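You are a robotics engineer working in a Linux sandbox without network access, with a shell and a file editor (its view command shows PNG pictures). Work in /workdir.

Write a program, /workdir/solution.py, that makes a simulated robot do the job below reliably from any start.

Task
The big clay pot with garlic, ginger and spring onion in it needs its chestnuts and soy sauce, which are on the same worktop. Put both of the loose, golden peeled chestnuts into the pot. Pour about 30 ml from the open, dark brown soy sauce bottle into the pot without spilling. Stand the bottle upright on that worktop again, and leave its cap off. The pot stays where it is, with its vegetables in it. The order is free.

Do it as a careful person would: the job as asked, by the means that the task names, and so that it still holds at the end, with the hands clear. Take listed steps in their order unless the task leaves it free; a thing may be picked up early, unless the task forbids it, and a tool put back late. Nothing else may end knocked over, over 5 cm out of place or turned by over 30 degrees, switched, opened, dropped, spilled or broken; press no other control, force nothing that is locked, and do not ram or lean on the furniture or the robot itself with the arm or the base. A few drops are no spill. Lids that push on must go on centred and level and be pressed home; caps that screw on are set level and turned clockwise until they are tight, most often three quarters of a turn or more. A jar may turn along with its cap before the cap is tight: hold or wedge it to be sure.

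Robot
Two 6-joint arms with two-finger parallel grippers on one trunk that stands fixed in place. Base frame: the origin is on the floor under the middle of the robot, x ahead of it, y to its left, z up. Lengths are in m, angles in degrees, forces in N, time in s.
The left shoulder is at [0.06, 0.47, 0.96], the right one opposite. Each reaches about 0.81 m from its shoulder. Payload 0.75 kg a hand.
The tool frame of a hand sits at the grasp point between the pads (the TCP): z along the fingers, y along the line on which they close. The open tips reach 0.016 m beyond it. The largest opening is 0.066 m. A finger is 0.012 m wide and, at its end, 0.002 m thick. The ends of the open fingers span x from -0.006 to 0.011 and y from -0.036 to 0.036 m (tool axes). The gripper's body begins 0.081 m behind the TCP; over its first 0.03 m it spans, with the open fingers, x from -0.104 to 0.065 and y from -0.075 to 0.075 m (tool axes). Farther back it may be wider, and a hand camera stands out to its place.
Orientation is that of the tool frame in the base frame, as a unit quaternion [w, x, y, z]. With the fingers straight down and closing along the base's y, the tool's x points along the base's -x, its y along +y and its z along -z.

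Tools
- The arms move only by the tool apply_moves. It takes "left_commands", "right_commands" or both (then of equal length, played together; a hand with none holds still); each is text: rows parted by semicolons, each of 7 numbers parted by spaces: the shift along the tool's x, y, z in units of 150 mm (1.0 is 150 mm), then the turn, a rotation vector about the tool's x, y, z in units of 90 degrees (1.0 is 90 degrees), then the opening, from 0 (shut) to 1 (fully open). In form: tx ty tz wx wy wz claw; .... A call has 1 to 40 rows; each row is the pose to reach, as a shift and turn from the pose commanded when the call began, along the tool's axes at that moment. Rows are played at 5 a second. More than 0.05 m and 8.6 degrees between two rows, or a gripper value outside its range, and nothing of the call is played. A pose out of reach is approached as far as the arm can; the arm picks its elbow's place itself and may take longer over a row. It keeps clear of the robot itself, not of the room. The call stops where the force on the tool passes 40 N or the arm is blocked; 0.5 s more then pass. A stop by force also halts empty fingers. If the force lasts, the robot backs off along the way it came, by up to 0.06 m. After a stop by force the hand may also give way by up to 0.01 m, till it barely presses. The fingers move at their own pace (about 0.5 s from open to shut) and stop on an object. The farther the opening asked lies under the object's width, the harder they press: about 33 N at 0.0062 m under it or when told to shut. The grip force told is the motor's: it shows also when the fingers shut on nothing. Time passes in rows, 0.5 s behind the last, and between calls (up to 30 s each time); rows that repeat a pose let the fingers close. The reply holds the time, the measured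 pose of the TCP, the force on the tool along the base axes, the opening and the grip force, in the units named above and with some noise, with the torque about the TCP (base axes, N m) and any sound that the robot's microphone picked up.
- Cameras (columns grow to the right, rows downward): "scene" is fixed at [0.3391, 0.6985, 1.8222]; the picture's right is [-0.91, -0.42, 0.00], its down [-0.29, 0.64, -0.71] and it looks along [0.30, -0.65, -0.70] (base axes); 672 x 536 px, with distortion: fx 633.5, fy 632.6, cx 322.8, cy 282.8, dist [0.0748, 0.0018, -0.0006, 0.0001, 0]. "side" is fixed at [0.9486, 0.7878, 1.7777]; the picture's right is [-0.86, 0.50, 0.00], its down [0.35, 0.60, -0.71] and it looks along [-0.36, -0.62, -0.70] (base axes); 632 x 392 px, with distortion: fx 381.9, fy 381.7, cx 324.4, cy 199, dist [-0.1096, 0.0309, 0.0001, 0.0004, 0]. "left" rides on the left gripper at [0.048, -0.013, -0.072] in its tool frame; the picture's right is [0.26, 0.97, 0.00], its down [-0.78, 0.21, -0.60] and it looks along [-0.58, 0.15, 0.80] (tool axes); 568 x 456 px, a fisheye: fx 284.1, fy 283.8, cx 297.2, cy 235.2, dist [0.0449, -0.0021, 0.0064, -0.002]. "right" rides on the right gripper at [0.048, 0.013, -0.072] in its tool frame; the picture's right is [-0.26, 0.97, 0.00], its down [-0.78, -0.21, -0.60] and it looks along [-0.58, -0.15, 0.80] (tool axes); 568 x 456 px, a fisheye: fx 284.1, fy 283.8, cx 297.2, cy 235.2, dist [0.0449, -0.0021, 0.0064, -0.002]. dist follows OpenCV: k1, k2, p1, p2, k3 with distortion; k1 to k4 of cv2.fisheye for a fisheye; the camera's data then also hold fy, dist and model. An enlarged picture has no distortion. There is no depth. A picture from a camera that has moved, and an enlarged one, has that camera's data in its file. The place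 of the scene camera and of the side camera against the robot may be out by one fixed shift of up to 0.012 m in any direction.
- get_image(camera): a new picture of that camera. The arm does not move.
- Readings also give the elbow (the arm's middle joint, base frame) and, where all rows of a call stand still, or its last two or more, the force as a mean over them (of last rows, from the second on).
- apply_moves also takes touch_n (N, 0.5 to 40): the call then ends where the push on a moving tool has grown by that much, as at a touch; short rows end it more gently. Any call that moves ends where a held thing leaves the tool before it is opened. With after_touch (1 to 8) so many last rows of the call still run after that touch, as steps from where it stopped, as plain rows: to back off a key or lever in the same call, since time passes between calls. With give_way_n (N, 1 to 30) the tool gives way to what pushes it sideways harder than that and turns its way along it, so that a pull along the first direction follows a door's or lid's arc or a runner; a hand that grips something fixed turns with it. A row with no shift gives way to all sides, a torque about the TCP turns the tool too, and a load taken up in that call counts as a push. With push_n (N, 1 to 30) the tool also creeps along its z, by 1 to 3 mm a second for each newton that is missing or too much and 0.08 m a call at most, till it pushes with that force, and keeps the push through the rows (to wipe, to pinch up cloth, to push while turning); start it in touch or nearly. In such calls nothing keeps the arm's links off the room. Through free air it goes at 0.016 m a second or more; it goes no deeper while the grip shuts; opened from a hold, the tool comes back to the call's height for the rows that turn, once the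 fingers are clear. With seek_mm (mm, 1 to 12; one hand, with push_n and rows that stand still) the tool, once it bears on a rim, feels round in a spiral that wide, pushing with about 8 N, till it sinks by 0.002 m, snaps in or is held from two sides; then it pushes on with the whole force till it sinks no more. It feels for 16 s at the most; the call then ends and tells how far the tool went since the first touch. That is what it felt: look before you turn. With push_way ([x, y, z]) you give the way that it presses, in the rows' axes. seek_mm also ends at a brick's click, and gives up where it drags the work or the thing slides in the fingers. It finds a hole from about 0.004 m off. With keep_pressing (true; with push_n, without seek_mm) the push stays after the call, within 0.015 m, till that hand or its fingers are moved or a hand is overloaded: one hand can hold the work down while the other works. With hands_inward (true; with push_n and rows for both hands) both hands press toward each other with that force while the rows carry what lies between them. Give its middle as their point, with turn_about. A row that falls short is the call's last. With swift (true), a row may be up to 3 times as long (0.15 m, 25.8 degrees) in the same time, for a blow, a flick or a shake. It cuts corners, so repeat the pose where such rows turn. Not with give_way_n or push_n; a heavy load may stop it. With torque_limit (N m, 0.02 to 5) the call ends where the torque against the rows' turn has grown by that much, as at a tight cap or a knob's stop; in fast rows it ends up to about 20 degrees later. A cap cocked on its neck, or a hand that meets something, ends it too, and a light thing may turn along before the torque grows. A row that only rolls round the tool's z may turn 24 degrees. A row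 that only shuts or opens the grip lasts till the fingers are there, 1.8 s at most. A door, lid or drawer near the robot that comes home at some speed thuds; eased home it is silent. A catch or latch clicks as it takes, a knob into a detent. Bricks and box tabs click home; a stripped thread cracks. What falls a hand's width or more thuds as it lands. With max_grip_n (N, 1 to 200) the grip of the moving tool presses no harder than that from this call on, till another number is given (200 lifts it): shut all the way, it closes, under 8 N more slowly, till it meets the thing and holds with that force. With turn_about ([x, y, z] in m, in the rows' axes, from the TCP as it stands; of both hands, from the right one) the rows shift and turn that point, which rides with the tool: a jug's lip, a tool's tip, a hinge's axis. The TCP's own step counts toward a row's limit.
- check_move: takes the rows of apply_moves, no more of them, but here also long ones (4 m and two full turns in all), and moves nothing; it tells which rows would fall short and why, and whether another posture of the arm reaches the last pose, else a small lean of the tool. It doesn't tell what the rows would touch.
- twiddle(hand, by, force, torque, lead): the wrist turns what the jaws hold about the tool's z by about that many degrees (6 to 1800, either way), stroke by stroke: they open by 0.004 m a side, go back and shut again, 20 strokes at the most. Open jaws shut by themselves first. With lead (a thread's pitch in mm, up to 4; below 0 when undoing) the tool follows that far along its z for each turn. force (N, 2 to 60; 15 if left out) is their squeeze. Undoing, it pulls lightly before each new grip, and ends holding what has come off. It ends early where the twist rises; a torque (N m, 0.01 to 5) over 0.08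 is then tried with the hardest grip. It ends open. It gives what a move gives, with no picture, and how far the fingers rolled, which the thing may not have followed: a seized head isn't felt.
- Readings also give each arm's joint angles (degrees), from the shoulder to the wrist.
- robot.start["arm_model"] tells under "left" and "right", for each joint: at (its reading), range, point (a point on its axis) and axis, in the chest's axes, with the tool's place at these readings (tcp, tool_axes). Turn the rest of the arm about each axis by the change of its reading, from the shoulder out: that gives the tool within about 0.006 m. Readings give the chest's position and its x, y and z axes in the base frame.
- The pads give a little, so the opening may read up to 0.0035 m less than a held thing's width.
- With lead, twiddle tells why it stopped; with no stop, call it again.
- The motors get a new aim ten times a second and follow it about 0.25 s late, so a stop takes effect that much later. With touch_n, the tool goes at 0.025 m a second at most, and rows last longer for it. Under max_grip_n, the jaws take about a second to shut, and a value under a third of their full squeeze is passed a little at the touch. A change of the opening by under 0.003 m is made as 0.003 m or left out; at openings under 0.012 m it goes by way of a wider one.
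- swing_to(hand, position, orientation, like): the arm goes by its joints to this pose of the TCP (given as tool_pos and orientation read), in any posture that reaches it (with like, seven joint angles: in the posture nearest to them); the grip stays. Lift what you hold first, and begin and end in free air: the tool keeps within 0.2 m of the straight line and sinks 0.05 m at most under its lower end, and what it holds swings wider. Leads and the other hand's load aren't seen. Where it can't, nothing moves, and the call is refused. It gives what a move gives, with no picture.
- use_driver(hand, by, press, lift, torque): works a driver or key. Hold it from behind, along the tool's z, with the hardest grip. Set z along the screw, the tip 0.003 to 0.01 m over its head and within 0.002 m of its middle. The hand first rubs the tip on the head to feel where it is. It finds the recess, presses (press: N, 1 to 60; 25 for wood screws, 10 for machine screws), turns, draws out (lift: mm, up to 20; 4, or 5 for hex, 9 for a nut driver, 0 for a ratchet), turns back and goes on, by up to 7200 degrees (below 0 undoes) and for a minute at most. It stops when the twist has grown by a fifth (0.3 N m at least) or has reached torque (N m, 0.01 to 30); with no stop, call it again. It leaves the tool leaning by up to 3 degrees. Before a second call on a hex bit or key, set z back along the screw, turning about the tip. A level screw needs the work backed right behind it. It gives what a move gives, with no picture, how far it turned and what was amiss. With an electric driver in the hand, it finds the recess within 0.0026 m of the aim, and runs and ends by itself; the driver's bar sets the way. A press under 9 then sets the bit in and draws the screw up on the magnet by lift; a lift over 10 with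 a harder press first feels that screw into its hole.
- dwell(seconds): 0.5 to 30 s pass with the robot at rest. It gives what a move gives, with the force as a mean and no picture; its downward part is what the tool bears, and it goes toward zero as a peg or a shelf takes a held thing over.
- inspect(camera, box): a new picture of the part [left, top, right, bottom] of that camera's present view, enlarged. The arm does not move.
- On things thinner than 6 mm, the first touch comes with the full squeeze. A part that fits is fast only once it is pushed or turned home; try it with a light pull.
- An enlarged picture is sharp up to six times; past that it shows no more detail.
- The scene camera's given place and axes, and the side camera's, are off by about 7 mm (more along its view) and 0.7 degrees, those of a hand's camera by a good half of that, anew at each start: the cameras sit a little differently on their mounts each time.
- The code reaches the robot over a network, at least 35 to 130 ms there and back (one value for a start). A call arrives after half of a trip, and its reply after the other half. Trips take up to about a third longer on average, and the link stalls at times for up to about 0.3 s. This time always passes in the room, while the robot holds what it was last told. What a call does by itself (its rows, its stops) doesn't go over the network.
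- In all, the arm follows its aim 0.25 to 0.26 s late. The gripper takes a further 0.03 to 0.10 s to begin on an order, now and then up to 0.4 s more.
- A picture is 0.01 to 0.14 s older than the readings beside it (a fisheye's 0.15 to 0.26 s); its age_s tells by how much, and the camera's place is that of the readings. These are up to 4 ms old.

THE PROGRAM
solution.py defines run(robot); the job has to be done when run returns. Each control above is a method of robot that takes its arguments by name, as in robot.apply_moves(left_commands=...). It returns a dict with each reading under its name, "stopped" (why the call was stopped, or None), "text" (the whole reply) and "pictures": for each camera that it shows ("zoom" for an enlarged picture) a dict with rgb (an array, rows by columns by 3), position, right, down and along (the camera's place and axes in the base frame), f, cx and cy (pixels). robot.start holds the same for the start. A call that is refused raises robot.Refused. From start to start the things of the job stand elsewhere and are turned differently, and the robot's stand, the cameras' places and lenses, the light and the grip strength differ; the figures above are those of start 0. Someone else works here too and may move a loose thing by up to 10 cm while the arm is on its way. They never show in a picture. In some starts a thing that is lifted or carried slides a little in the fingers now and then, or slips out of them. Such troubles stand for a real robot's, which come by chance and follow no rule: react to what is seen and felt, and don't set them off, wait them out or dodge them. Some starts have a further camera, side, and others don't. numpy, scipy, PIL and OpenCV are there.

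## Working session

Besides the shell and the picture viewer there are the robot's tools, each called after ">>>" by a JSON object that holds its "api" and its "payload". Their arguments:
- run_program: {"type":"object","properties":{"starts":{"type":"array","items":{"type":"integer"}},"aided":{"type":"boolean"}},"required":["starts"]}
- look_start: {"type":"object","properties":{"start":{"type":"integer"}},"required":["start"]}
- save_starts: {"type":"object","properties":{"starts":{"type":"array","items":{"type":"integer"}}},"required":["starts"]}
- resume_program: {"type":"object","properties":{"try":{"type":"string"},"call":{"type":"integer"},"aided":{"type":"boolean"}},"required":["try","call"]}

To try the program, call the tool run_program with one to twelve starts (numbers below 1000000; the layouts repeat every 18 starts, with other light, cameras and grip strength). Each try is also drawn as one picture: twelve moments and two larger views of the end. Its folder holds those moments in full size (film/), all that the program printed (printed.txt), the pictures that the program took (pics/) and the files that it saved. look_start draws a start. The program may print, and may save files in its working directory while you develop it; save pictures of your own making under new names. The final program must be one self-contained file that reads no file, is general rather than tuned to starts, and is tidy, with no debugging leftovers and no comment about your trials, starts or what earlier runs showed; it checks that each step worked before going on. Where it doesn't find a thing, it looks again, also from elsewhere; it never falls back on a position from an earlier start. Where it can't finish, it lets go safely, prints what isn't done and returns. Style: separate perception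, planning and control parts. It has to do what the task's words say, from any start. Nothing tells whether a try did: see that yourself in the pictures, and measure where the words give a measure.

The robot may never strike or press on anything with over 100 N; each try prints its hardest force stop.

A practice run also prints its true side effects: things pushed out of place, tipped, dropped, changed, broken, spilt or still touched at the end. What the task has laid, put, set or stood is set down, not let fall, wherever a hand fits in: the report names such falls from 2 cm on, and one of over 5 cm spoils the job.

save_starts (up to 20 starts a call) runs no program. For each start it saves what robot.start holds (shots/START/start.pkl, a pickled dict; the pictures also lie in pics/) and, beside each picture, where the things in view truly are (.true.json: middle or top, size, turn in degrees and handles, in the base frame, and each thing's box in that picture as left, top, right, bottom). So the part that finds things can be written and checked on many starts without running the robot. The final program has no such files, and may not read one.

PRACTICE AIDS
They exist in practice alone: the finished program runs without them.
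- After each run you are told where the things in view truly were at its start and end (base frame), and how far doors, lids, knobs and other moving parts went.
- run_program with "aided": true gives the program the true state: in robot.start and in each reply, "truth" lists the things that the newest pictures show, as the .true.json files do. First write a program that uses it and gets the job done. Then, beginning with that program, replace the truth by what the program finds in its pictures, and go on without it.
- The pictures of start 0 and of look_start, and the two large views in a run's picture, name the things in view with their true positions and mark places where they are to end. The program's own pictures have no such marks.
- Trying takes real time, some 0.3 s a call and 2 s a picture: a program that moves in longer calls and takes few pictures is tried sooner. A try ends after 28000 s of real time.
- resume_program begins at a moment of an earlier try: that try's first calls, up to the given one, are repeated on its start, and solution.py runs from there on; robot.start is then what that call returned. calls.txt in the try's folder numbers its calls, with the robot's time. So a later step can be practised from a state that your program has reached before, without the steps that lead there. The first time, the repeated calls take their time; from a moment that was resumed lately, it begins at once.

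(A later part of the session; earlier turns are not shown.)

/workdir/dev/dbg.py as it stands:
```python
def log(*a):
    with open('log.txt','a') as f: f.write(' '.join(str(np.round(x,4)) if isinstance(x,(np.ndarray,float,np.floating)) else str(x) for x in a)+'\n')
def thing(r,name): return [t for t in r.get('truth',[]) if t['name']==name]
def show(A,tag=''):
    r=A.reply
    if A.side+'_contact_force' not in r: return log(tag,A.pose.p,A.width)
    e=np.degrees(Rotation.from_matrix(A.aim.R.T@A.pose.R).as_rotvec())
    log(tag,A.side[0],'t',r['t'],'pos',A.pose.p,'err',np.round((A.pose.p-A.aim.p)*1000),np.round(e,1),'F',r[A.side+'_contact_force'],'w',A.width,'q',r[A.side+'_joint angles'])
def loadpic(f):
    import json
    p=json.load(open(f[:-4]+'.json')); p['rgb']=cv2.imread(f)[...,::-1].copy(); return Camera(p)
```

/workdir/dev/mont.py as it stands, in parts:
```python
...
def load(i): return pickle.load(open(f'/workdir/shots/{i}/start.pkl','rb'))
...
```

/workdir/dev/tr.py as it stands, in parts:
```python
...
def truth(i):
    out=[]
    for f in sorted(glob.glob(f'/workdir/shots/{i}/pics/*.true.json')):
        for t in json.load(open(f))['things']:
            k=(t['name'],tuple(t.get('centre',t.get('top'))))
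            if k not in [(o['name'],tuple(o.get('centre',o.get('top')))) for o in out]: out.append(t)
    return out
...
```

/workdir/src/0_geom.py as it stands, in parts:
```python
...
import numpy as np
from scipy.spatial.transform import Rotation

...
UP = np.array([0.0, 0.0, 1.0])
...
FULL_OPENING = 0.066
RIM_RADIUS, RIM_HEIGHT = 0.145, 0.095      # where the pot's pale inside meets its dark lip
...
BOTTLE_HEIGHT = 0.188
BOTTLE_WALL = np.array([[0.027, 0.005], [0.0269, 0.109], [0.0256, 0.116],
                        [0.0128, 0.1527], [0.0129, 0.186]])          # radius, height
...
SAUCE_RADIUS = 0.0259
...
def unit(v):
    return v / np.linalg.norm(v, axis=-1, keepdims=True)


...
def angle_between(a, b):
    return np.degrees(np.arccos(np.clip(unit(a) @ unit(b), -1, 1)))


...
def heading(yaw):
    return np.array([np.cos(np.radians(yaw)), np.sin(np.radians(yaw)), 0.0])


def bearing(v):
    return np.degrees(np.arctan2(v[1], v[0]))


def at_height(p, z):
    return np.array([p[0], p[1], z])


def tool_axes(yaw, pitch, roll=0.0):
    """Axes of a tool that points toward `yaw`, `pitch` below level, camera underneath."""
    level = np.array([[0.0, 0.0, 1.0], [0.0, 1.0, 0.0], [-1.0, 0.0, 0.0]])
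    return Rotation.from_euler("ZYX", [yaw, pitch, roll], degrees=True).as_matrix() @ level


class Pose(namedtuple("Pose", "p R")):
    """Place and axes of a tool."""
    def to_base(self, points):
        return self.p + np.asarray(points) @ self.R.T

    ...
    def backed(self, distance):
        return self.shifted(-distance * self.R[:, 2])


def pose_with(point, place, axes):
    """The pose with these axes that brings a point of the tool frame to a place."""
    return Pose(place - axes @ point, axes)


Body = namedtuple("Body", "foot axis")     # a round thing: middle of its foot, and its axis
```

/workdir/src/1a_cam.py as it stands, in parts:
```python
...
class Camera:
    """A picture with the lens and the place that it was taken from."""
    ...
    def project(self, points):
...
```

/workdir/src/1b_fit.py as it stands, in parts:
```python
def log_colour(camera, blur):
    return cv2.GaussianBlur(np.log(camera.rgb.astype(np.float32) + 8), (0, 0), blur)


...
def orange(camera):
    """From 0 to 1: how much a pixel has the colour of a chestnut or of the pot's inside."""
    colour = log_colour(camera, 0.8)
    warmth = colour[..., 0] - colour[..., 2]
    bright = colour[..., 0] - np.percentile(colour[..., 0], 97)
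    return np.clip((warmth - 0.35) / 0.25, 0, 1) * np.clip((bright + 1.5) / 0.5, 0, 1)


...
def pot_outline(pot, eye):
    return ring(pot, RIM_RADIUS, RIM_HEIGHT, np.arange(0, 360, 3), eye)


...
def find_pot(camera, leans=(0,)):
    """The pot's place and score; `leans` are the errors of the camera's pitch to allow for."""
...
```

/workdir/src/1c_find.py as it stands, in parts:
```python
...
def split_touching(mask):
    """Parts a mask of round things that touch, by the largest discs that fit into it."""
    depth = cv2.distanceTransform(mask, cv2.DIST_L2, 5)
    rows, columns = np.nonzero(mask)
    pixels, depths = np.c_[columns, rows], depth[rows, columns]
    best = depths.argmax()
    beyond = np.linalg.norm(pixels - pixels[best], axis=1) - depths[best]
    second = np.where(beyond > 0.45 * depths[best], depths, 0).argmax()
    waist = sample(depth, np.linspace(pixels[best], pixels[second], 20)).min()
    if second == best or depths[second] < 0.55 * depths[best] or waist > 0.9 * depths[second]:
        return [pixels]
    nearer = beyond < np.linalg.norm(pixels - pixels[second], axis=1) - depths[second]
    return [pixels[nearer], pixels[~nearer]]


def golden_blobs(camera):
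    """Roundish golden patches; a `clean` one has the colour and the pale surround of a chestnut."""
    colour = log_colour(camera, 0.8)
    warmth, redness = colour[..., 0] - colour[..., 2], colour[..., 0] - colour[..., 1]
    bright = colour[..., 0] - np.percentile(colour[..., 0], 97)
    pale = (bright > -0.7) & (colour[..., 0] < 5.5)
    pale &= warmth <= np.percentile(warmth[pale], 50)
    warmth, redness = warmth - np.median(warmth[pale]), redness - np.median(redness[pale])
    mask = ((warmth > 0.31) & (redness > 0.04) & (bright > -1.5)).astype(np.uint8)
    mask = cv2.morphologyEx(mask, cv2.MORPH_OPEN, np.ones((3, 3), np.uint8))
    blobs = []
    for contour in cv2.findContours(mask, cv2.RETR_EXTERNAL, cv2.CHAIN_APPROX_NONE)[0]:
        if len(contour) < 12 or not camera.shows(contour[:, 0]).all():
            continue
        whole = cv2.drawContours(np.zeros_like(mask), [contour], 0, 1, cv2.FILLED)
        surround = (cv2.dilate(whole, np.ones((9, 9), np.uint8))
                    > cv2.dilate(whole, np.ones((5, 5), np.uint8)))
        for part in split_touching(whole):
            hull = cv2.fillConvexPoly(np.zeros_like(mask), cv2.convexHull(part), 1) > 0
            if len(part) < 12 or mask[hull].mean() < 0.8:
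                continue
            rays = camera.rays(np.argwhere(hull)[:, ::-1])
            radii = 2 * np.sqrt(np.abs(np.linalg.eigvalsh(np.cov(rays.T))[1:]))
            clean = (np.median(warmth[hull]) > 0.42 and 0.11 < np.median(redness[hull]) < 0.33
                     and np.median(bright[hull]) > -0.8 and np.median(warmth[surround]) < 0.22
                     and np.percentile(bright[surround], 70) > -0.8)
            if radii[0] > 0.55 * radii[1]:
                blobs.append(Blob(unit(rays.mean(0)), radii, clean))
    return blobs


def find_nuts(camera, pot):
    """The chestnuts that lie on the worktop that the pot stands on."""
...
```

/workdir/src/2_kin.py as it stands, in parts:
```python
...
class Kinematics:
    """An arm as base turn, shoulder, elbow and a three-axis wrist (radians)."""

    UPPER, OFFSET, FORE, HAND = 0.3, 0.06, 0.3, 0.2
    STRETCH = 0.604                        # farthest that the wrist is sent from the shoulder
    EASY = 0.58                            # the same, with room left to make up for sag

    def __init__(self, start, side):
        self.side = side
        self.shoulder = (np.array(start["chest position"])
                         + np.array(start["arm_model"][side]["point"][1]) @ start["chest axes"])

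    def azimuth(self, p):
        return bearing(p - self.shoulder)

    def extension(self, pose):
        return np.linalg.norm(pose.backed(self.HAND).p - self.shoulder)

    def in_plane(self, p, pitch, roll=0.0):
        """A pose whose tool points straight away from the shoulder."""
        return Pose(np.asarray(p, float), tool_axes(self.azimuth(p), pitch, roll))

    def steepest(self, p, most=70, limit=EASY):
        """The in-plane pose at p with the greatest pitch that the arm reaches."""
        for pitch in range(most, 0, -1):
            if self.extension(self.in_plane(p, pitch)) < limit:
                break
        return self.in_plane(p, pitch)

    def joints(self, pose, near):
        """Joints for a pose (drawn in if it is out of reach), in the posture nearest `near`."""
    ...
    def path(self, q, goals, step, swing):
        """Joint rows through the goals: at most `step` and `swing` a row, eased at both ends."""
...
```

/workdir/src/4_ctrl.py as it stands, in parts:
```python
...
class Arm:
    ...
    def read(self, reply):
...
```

View /workdir/dev/v.png

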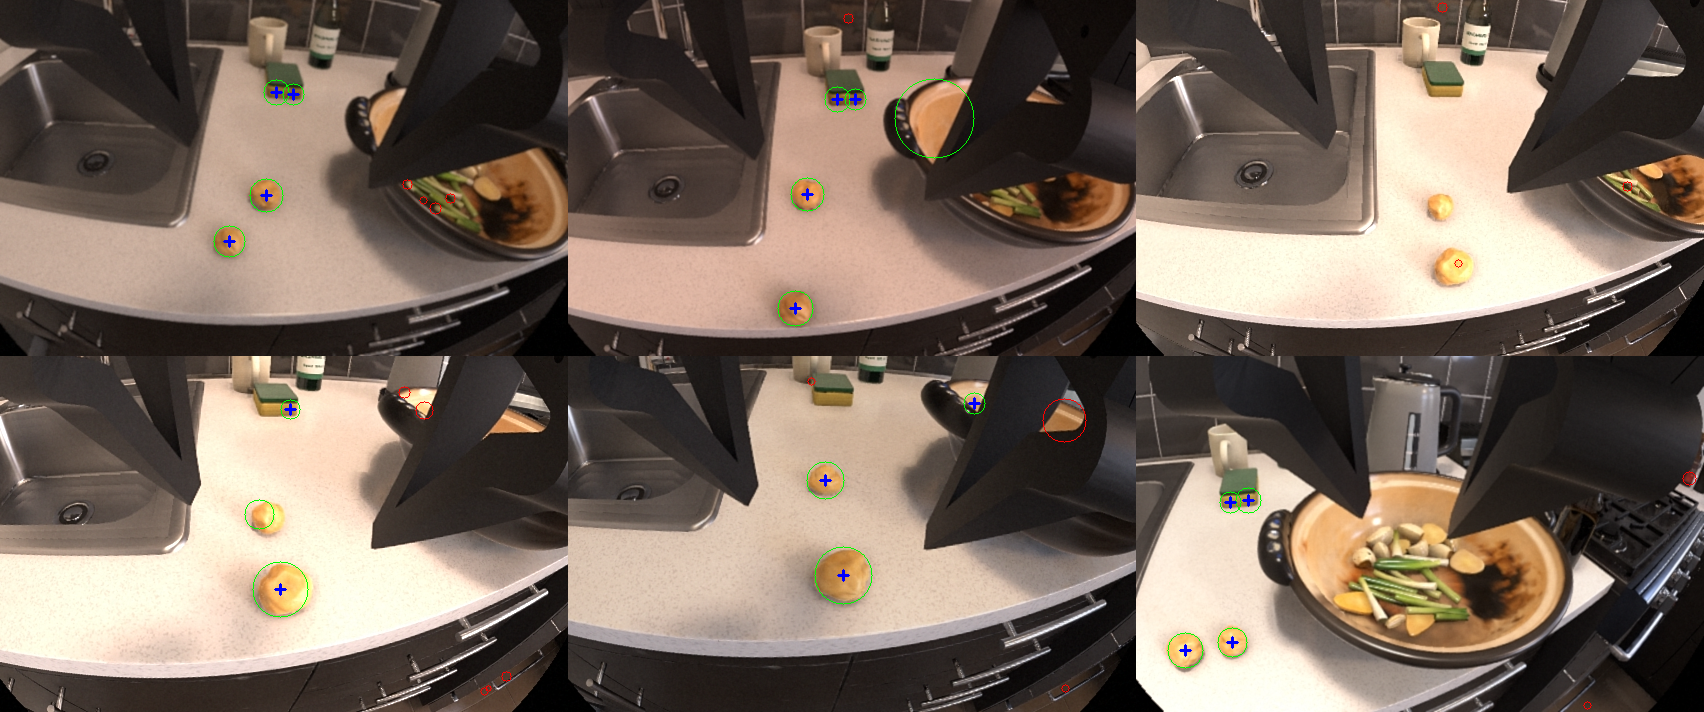

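```bash
cd /workdir && python3 - <<'EOF'
p='src/1c_find.py'; s=open(p).read()
s=s.replace('''    if second == best or depths[second] < 0.55 * depths[best] or waist > 0.9 * depths[second]:''','''    if depths[second] < 0.55 * depths[best] or waist > 0.9 * depths[second] - 1:''')
s=s.replace('''    mask = ((warmth > 0.31) & (redness > 0.04) & (bright > -1.5)).astype(np.uint8)
    mask = cv2.morphologyEx(mask, cv2.MORPH_OPEN, np.ones((3, 3), np.uint8))
''','''    glare = colour[..., 0] > np.log(253)   # where red is cut off, the colours read paler
    mask = np.where(glare, warmth > 0.17, (warmth > 0.31) & (redness > 0.04) & (bright > -1.5))
    mask = cv2.morphologyEx(mask.astype(np.uint8), cv2.MORPH_OPEN, np.ones((3, 3), np.uint8))
    golden = glare | ((warmth > 0.42) & (redness > 0.1) & (redness < 0.36) & (bright > -1.0))
    bare = (warmth < 0.25) & (redness > -0.12) & (bright > -1.0)
''')
s=s.replace('''            clean = (np.median(warmth[hull]) > 0.42 and 0.11 < np.median(redness[hull]) < 0.33
                     and np.median(bright[hull]) > -0.8 and np.median(warmth[surround]) < 0.22
                     and np.percentile(bright[surround], 70) > -0.8)
''','''            clean = golden[hull].mean() > 0.5 and bare[surround].mean() > 0.65
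''')
open(p,'w').write(s)
EOF
cat > dev/t4.py <<'EOF'
import sys,glob,pickle,time
exec(''.join(open('src/'+f).read() for f in ('0_geom.py','1a_cam.py','1b_fit.py','1c_find.py'))+open('dev/dbg.py').read())
sys.path.insert(0,'dev'); from tr import truth
def cmp(ns,T): return str([int(min(np.linalg.norm(n-t) for t in T)*1000) for n in ns])
for i in range(18):
    s=pickle.load(open(f'shots/{i}/start.pkl','rb')); T=[t['centre'] for t in truth(i) if t['name']=='peeled chestnut']; o=str(i)
    for n in ('scene','side'):
        c=Camera(s['pictures'][n]); p,q=find_pot(c); o+=' '+cmp(find_nuts(c,p),T)
    print(o,end=' | ')
print()
for d in sorted(glob.glob('runs/01[01]_start*')):
    L=pickle.load(open(d+'/log.pkl','rb')); T=[t['centre'] for t in thing(L,'peeled chestnut')]; pot=Body(at_height(thing(L,'clay pot')[0]['centre'],.91),UP); o=d[9:]
    for k in ('rsurvey','g1','lsurvey','lnut','lpot'): o+=' '+cmp(find_nuts(Camera(L[k]['pic']),pot),T)
    print(o)
EOF
python3 dev/t4.py
```

```text
0 [8, 9] [21, 22] | 1 [9, 10] [9, 9] | 2 [26, 26] [] | 3 [16, 16] [11, 11] | 4 [17, 16] [18, 15] | 5 [10, 10] [10, 10] | 6 [16, 18] [4, 3] | 7 [21, 20] [11, 13] | 8 [18] [9, 8] | 9 [19, 21] [19, 16] | 10 [17, 17] [9, 9] | 11 [26, 26] [9, 8] | 12 [15, 16] [9, 10] | 13 [11, 11] [9, 6] | 14 [24, 24] [15, 14] | 15 [13, 15] [15, 14] | 16 [5, 6] [4, 7] | 17 [12, 10] [9, 10] | 
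start1 [32] [] [11, 8] [5, 6] [20, 20]
start20 [] [] [11, 10] [6, 5] []
start21 [] [] [19, 15] [3] [30]
start23 [22] [] [10, 7] [12, 6] [20]
start26 [] [] [8, 11] [7, 6] [14]
start29 [] [] [6, 0] [10, 2] [8]
start32 [30] [] [17, 15] [11, 10] [14]
start34 [] [] [4, 4] [1, 3] [5, 6]
start35 [28] [] [0, 4] [5, 5] [7]
start36 [] [] [13, 4] [12, 3] [3]
```

```bash
cd /workdir && cat >> src/1c_find.py <<'EOF'
def locate_nut(sightings, guess, doubt, radius, radius_doubt):
    """Middle, radius and misfit of a chestnut from (eye, blob) pairs; the last ray counts most."""
    def misfit(x):
        errors = [(x[:3] - guess) / doubt, [(x[3] - radius) / radius_doubt]]
        for age, (eye, blob) in enumerate(reversed(sightings)):
            sight = x[:3] - eye
            errors.append((unit(sight) - blob.ray) / (0.012 if age else 0.002))
            errors.append([(blob.radii[1] * np.linalg.norm(sight) / x[3] - 1) / 0.025])
        return np.concatenate(errors)

    best = least_squares(misfit, np.r_[guess, radius], x_scale=0.01)
    return best.x[:3], best.x[3], np.abs(best.fun[4:]).max()


class StreamWatch:
    """Sees sauce fall, as dark patches before the pot's far wall in a camera at rest."""

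    def __init__(self, camera, pot, spot):
        rows, columns = np.indices(camera.rgb.shape[:2])
        rays = camera.rays(np.c_[columns.ravel(), rows.ravel()]).reshape(*rows.shape, 3)
        toward = at_height(spot - camera.position, 0)
        passing = camera.position + rays * (toward @ toward / (rays @ toward))[..., None]
        rim = camera.project(pot_outline(pot, camera.position)[0]).astype(np.int32)
        inside = cv2.fillConvexPoly(np.zeros(rows.shape, np.uint8), cv2.convexHull(rim), 1)
        self.window = ((inside > 0) & (passing[..., 2] < pot.foot[2] + RIM_HEIGHT + 0.035)
                       & (np.linalg.norm((passing - spot)[..., :2], axis=-1) < 0.065)
                       & (orange(camera) > 0.5))
        self.window = cv2.erode(self.window.astype(np.uint8), np.ones((7, 7), np.uint8)) > 0
        self.pixel_area = (1000 * np.linalg.norm(toward) / camera.focal[0]) ** 2
        self.past = [log_colour(camera, 1.0)[..., 0]]

    def dark_area(self, camera):
        """Square millimetres of the window that have gone dark since the last few pictures."""
        red = log_colour(camera, 1.0)[..., 0]
        change = red - np.median(self.past, 0)
        self.past = self.past[-2:] + [red]
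        darker = change - np.median(change[self.window]) < -0.3
        return (darker & self.window).sum() * self.pixel_area


EOF
sed -i 's/^from scipy.spatial.transform import Rotation/from scipy.optimize import least_squares\nfrom scipy.spatial.transform import Rotation/' src/0_geom.py
cat > src/3_plan.py <<'EOF'
PAD = 0.0025                               # tool x of the pads' middle
NUT_IN_HAND = np.array([PAD, 0.0, 0.010])
GRIP_HEIGHT = 0.078                        # where the bottle is held, over its foot
POT_SECTION = [(0, 9), (75, 9), (87, 15), (110, 35), (125, 60), (135, 85), (145, 98), (156, 98),
               (155, 85), (142, 45), (115, 10), (95, 0), (0, 0)]     # radius, height in mm
HANDLE_SECTION = [(150, 80), (178, 84), (178, 110), (150, 105)]


def distance_map(*sections):
    """Signed distance from a round thing, by height (rows) and radius (columns) in mm."""
    solid = np.zeros((500, 800), np.uint8)
    for section in sections:
        cv2.fillPoly(solid, [np.array(section, np.int32)], 1)
    return (cv2.distanceTransform(1 - solid, cv2.DIST_L2, 5)
            - cv2.distanceTransform(solid, cv2.DIST_L2, 5)) / 1000


BOWL, BOWL_WITH_HANDLES = distance_map(POT_SECTION), distance_map(POT_SECTION, HANDLE_SECTION)


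def gap_to_pot(points, pot, shape=BOWL_WITH_HANDLES):
    offset = (points - pot.foot) * 1000
    return shape[np.clip(offset[:, 2], 0, 499).astype(int),
                 np.clip(np.hypot(offset[:, 0], offset[:, 1]), 0, 799).astype(int)].min()


def finger_points(opening):
    """Points on the outside of the fingers (tool frame)."""
    sections = ((0.016, -0.003, 0.008, 0.002), (0.0, -0.006, 0.012, 0.007),
                (-0.024, -0.01, 0.018, 0.015), (-0.055, -0.02, 0.03, 0.024))
    return np.array([[x, sign * (opening / 2 + thick), z] for z, low, high, thick in sections
                     for x in (low, high) for sign in (-1, 1)])


def palm_points(side):
    """Points on the outside of a gripper's rail, camera, bracket and wrist (tool frame)."""
    lens = 0.013 if side == "right" else -0.013
    boxes = (((-0.02, 0.025), (-0.075, -0.04, 0, 0.04, 0.075), (-0.078, -0.1)),
             ((0.045, 0.066), (lens - 0.016, lens + 0.016), (-0.07, -0.097)),
             ((-0.06, -0.11), (-0.03, 0.03), (-0.085, -0.13)),
             ((-0.033, 0, 0.033), (-0.033, 0, 0.033), (-0.12, -0.14, -0.16, -0.18, -0.2)))
    return np.array([[x, y, z] for xs, ys, zs in boxes for x in xs for y in ys for z in zs])


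def hand_points(side, opening):
    return np.vstack([finger_points(opening), palm_points(side)])


def survey_pose(kin, inward):
    """High over an arm's own side of the worktop, `inward` degrees toward the other arm."""
    return kin.in_plane(kin.shoulder + heading(kin.inward * inward) * 0.4 + UP * 0.31, 60)


def plan_nut_grasp(kin, nut, opening, others, pot):
    """Tool axes that take a chestnut from above, clear of the pot and the other one."""
    best, best_merit = None, -np.inf
    for swivel in range(-75, 76, 15):
        for pitch in range(70, 34, -5):
            axes = tool_axes(kin.azimuth(nut) + swivel, pitch)
            way = [pose_with(NUT_IN_HAND, nut, axes).backed(d) for d in (0, 0.03, 0.06, 0.1)]
            if max(kin.extension(pose) for pose in way) > kin.EASY + 0.008:
                continue
            points = np.vstack([pose.to_base(hand_points(kin.side, opening)) for pose in way])
            gap = min([gap_to_pot(points, pot) - 0.008]
                      + [np.linalg.norm(points - other, axis=1).min() - 0.019 for other in others])
            merit = min(gap, 0.014) + 0.0002 * pitch - 0.00004 * abs(swivel)
            if gap > 0 and merit > best_merit:
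                best, best_merit = axes, merit
    return best


def plan_pot_view(kin, pot):
    place = pot.foot - heading(kin.azimuth(pot.foot)) * 0.19 + UP * 0.24
    return kin.steepest(place, 60)


def plan_nut_release(kin, pot, taken):
    """The pose that sets a chestnut on the pot's floor, away from `taken`, and its clearance."""
    ahead = heading(kin.azimuth(pot.foot))
    best, best_merit = None, -np.inf
    for along in np.arange(-0.04, 0.021, 0.01):
        for aside in (-0.026, 0.026):
            spot = ahead * along + np.cross(UP, ahead) * aside
            if any(np.linalg.norm(spot - other) < 0.044 for other in taken):
                continue
            for height in np.arange(0.033, 0.06, 0.004):
                place = pot.foot + spot + UP * height
                axes = kin.steepest(place - ahead * 0.007 + UP * 0.007, 65, kin.FAR).R
                pose = pose_with(NUT_IN_HAND, place, axes)
                gap = gap_to_pot(pose.to_base(palm_points(kin.side)), pot, BOWL)
                merit = 2 * min(gap, 0.009) + 0.2 * gap - height
                if merit > best_merit:
                    best, best_merit = (pose, spot, gap), merit
    return best


def plan_hand_over(giver, taker, pot):
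    """Poses in which two hands meet crosswise over the pot, tips toward each other."""
    place = np.array([pot.foot[0] - 0.085, pot.foot[1] / 2, pot.foot[2] + 0.3])
    pairs = [(pose_with(NUT_IN_HAND, place, tool_axes(giver.inward * yaw, 5, giver.inward * 90)),
              pose_with(NUT_IN_HAND, place, tool_axes(taker.inward * (144 - yaw), 5)))
             for yaw in range(64, 81, 2)]
    return min(pairs, key=lambda pair: max(giver.extension(pair[0]), taker.extension(pair[1])))


def bottle_pose(kin, bottle, swivel, pitch, back=-0.005, height=GRIP_HEIGHT):
    """A pose that faces a standing bottle, `back` before its axis and `height` over its foot."""
    yaw = kin.azimuth(bottle.foot) + swivel
    return pose_with([PAD, 0, 0], bottle.foot + UP * height - heading(yaw) * back,
                     tool_axes(yaw, pitch))


def plan_bottle_grasp(kin, bottle, pot):
    """Swivel and pitch of a grasp from the side that keeps the hand clear of the pot."""
    best, best_merit = None, -np.inf
    for swivel in (0, 15, 25, 35, 45):
        for pitch in (15, 22, 30):
            way = [bottle_pose(kin, bottle, kin.inward * swivel, pitch, back)
                   for back in np.arange(-0.005, 0.09, 0.015)]
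            gap = gap_to_pot(np.vstack([pose.to_base(hand_points(kin.side, FULL_OPENING))
                                        for pose in way]), pot)
            merit = min(gap, 0.008) - 0.00015 * (swivel + 2 * pitch) - 0.003 * bool(swivel)
            if kin.extension(way[0]) < kin.FAR and gap > -0.002 and merit > best_merit:
                best, best_merit = (kin.inward * swivel, pitch), merit
    return best


def plan_level_view(kin, bottle):
    return kin.steepest(bottle.foot - heading(kin.azimuth(bottle.foot)) * 0.075 + UP * 0.24, 68)


def tilt_of(pose, held):
    return angle_between(pose.R @ held.axis, UP)


def plan_pour(kin, held, pot, tilt, height):
    """The pose that tilts the held bottle over the pot by a roll, with the hand at `height`."""
    azimuth = kin.azimuth(pot.foot)
    rolled = [Pose(None, tool_axes(azimuth - kin.inward * 30, 18, -kin.inward * roll))
              for roll in np.arange(0, 125, 0.5)]
    level, wanted = (min(rolled, key=lambda pose: abs(tilt_of(pose, held) - angle))
                     for angle in (85, tilt))
    mouth = level.R @ (held.foot + held.axis * BOTTLE_HEIGHT)
    spot = pot.foot - heading(azimuth) * 0.035 - at_height(level.R @ held.axis, 0) * 0.02
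    return Pose(at_height(spot - mouth, pot.foot[2] + height), wanted.R)


def plan_stream_view(kin, pot):
    return kin.in_plane(pot.foot - heading(kin.azimuth(pot.foot)) * 0.28 + UP * 0.215, 40)


def volume_kept(tilt):
    """How much sauce a bottle keeps when it stays at this tilt."""
    step, lean = 0.001, np.radians(min(tilt, 89.9))
    heights = np.arange(0.0015, BOTTLE_HEIGHT, step)
    radii = np.interp(heights, BOTTLE_WALL[:, 1], BOTTLE_WALL[:, 0]) - 0.0011
    depth = (BOTTLE_HEIGHT - heights) / np.tan(lean) - radii[-1]
    wet = np.arccos(np.clip(-depth / radii, -1, 1))
    return 1e6 * step * (radii ** 2 * (wet - np.sin(wet) * np.cos(wet))).sum()


def tilt_keeping(volume):
    tilts = np.arange(89.9, 55, -0.5)
    return np.interp(volume, [volume_kept(tilt) for tilt in tilts], tilts)


def volume_at(level):
    return 1e6 * np.pi * SAUCE_RADIUS ** 2 * (level - 0.001)


EOF
python3 - <<'EOF'
p='src/2_kin.py'; s=open(p).read()
s=s.replace('''    EASY = 0.58                            # the same, with room left to make up for sag
''','''    FAR, EASY = 0.597, 0.58                # the same, with a little and with ample room for sag
''')
s=s.replace('''        self.side = side
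''','''        self.side = side
        self.inward = 1 if side == "right" else -1     # the way to turn toward the other arm
''')
open(p,'w').write(s)
EOF
cat > dev/t5.py <<'EOF'
import sys,glob,pickle,time
exec(''.join(open(f).read() for f in sorted(glob.glob('src/[0-3]*.py')))+open('dev/dbg.py').read())
sys.path.insert(0,'dev'); from tr import truth
np.set_printoptions(suppress=True,linewidth=200)
print([(h,round(volume_at(h/1000)),tilt_keeping(volume_at(h/1000)).round(1),tilt_keeping(volume_at(h/1000)-30).round(1)) for h in (56,62,72.2,80,90)])
def pit(R): return round(np.degrees(np.arcsin(-R[2,2])))
for i in (0,2,3,4,8,14,16,17):
    s=pickle.load(open(f'shots/{i}/start.pkl','rb')); T=truth(i); g=lambda n:[np.array(t['centre']) for t in T if t['name']==n]
    pot=Body(at_height(g('clay pot')[0],.91),UP); nuts=g('peeled chestnut'); bot=Body(at_height(g('soy sauce bottle')[0],.91),UP)
    L,R=Kinematics(s,'left'),Kinematics(s,'right'); o=str(i); t=time.time()
    for k in (0,1):
        ax=plan_nut_grasp(L,nuts[k],.054,[nuts[1-k]],pot); o+=' nut %s'%(None if ax is None else (round(bearing(ax[:,2])-L.azimuth(nuts[k])),pit(ax)),)
    for K in (L,R):
        tk=[]
        for k in (0,1):
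            pose,spot,gap=plan_nut_release(K,pot,tk); tk.append(spot); o+=' %s[%s z%.0f p%d g%.0f]'%(K.side[0],(spot[:2]*1000).round(),pose.to_base(NUT_IN_HAND)[2]*1000,pit(pose.R),gap*1000)
    a,b=plan_hand_over(L,R,pot); o+=' bot %s'%(plan_bottle_grasp(R,bot,pot),)
    held=Body(tool_axes(0,15).T@(-UP*.078),tool_axes(0,15).T@UP); P=plan_pour(R,held,pot,85,.18)
    print(o,'pour ext %.3f'%R.extension(P),round(time.time()-t,1))
    if i in(0,14): print('   ',L.extension(a).round(3),R.extension(b).round(3),np.degrees(L.joints(a,np.radians([0,0,0,0,60,0]))).round(),np.degrees(R.joints(b,np.radians([0,0,0,0,60,0]))).round(),a.R[:,0].round(2),np.degrees(R.joints(P,np.radians([0,0,0,0,30,0]))).round())
EOF
python3 dev/t5.py | sed 's/np.float[0-9]*//g'
```

```text
[(56, 116, (85.9), (88.0)), (62, 129, (85.0), (87.1)), (72.2, 150, (83.6), (85.6)), (80, 166, (82.4), (84.5)), (90, 188, (81.0), (83.1))]
0 nut (0, 70) nut (-15, 60) l[[-3. 40.] z943 p36 g-8] l[[-47.   9.] z943 p40 g-9] r[[ 31. -10.] z943 p53 g23] r[[ 2. 33.] z943 p53 g23] bot (0, 15) pour ext 0.488 0.4
    0.569 0.562 [-40.  31.  52. -63.  27. -28.] [ 27.  28.  55.  79.  54. -78.] [-0.9  -0.44 -0.  ] [ 31.  20.  84. -77.  26.  -5.]
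2 nut (-30, 70) nut (-45, 60) l[[-40.   2.] z943 p31 g-9] l[[11. 26.] z947 p20 g-8] r[[ 31. -10.] z943 p49 g20] r[[ 2. 33.] z943 p49 g17] bot (0, 15) pour ext 0.499 0.4
3 nut (-30, 70) nut (0, 70) l[[31. 10.] z943 p47 g18] l[[  1. -33.] z943 p47 g14] r[[-47.  -8.] z943 p41 g-8] r[[ -4. -39.] z943 p37 g-8] bot (0, 15) pour ext 0.579 0.5
4 nut (0, 70) nut (0, 70) l[[32.  8.] z943 p42 g11] l[[ -1. -33.] z943 p42 g8] r[[32. -6.] z943 p32 g-2] r[[-2. 33.] z959 p31 g2] bot (0, 15) pour ext 0.545 0.4
8 nut (0, 70) nut (0, 70) l[[31. 10.] z943 p51 g22] l[[  1. -33.] z943 p51 g20] r[[-47.  -9.] z943 p42 g-7] r[[-11. -46.] z943 p42 g-8] bot (0, 15) pour ext 0.576 0.4
14 nut (0, 70) nut (0, 70) l[[32.  6.] z943 p29 g-6] l[[-47.   7.] z943 p51 g-6] r[[32. -8.] z943 p44 g14] r[[-0. 33.] z943 p44 g11] bot (0, 15) pour ext 0.515 0.3
    0.561 0.563 [-36.  28.  56. -71.  34. -19.] [ 31.  28.  55.  77.  47. -76.] [-0.93 -0.37 -0.  ] [ 35.  25.  75. -70.  27. -13.]
16 nut (-30, 70) nut (-45, 65) l[[32.  8.] z943 p42 g11] l[[ -1. -33.] z943 p42 g8] r[[32. -6.] z943 p32 g-2] r[[-2. 33.] z963 p31 g4] bot (0, 15) pour ext 0.545 0.3
17 nut (0, 70) nut (0, 70) l[[32.  8.] z943 p42 g11] l[[ -1. -33.] z943 p42 g8] r[[32. -6.] z943 p32 g-2] r[[-2. 33.] z959 p31 g2] bot (0, 15) pour ext 0.545 0.3
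```

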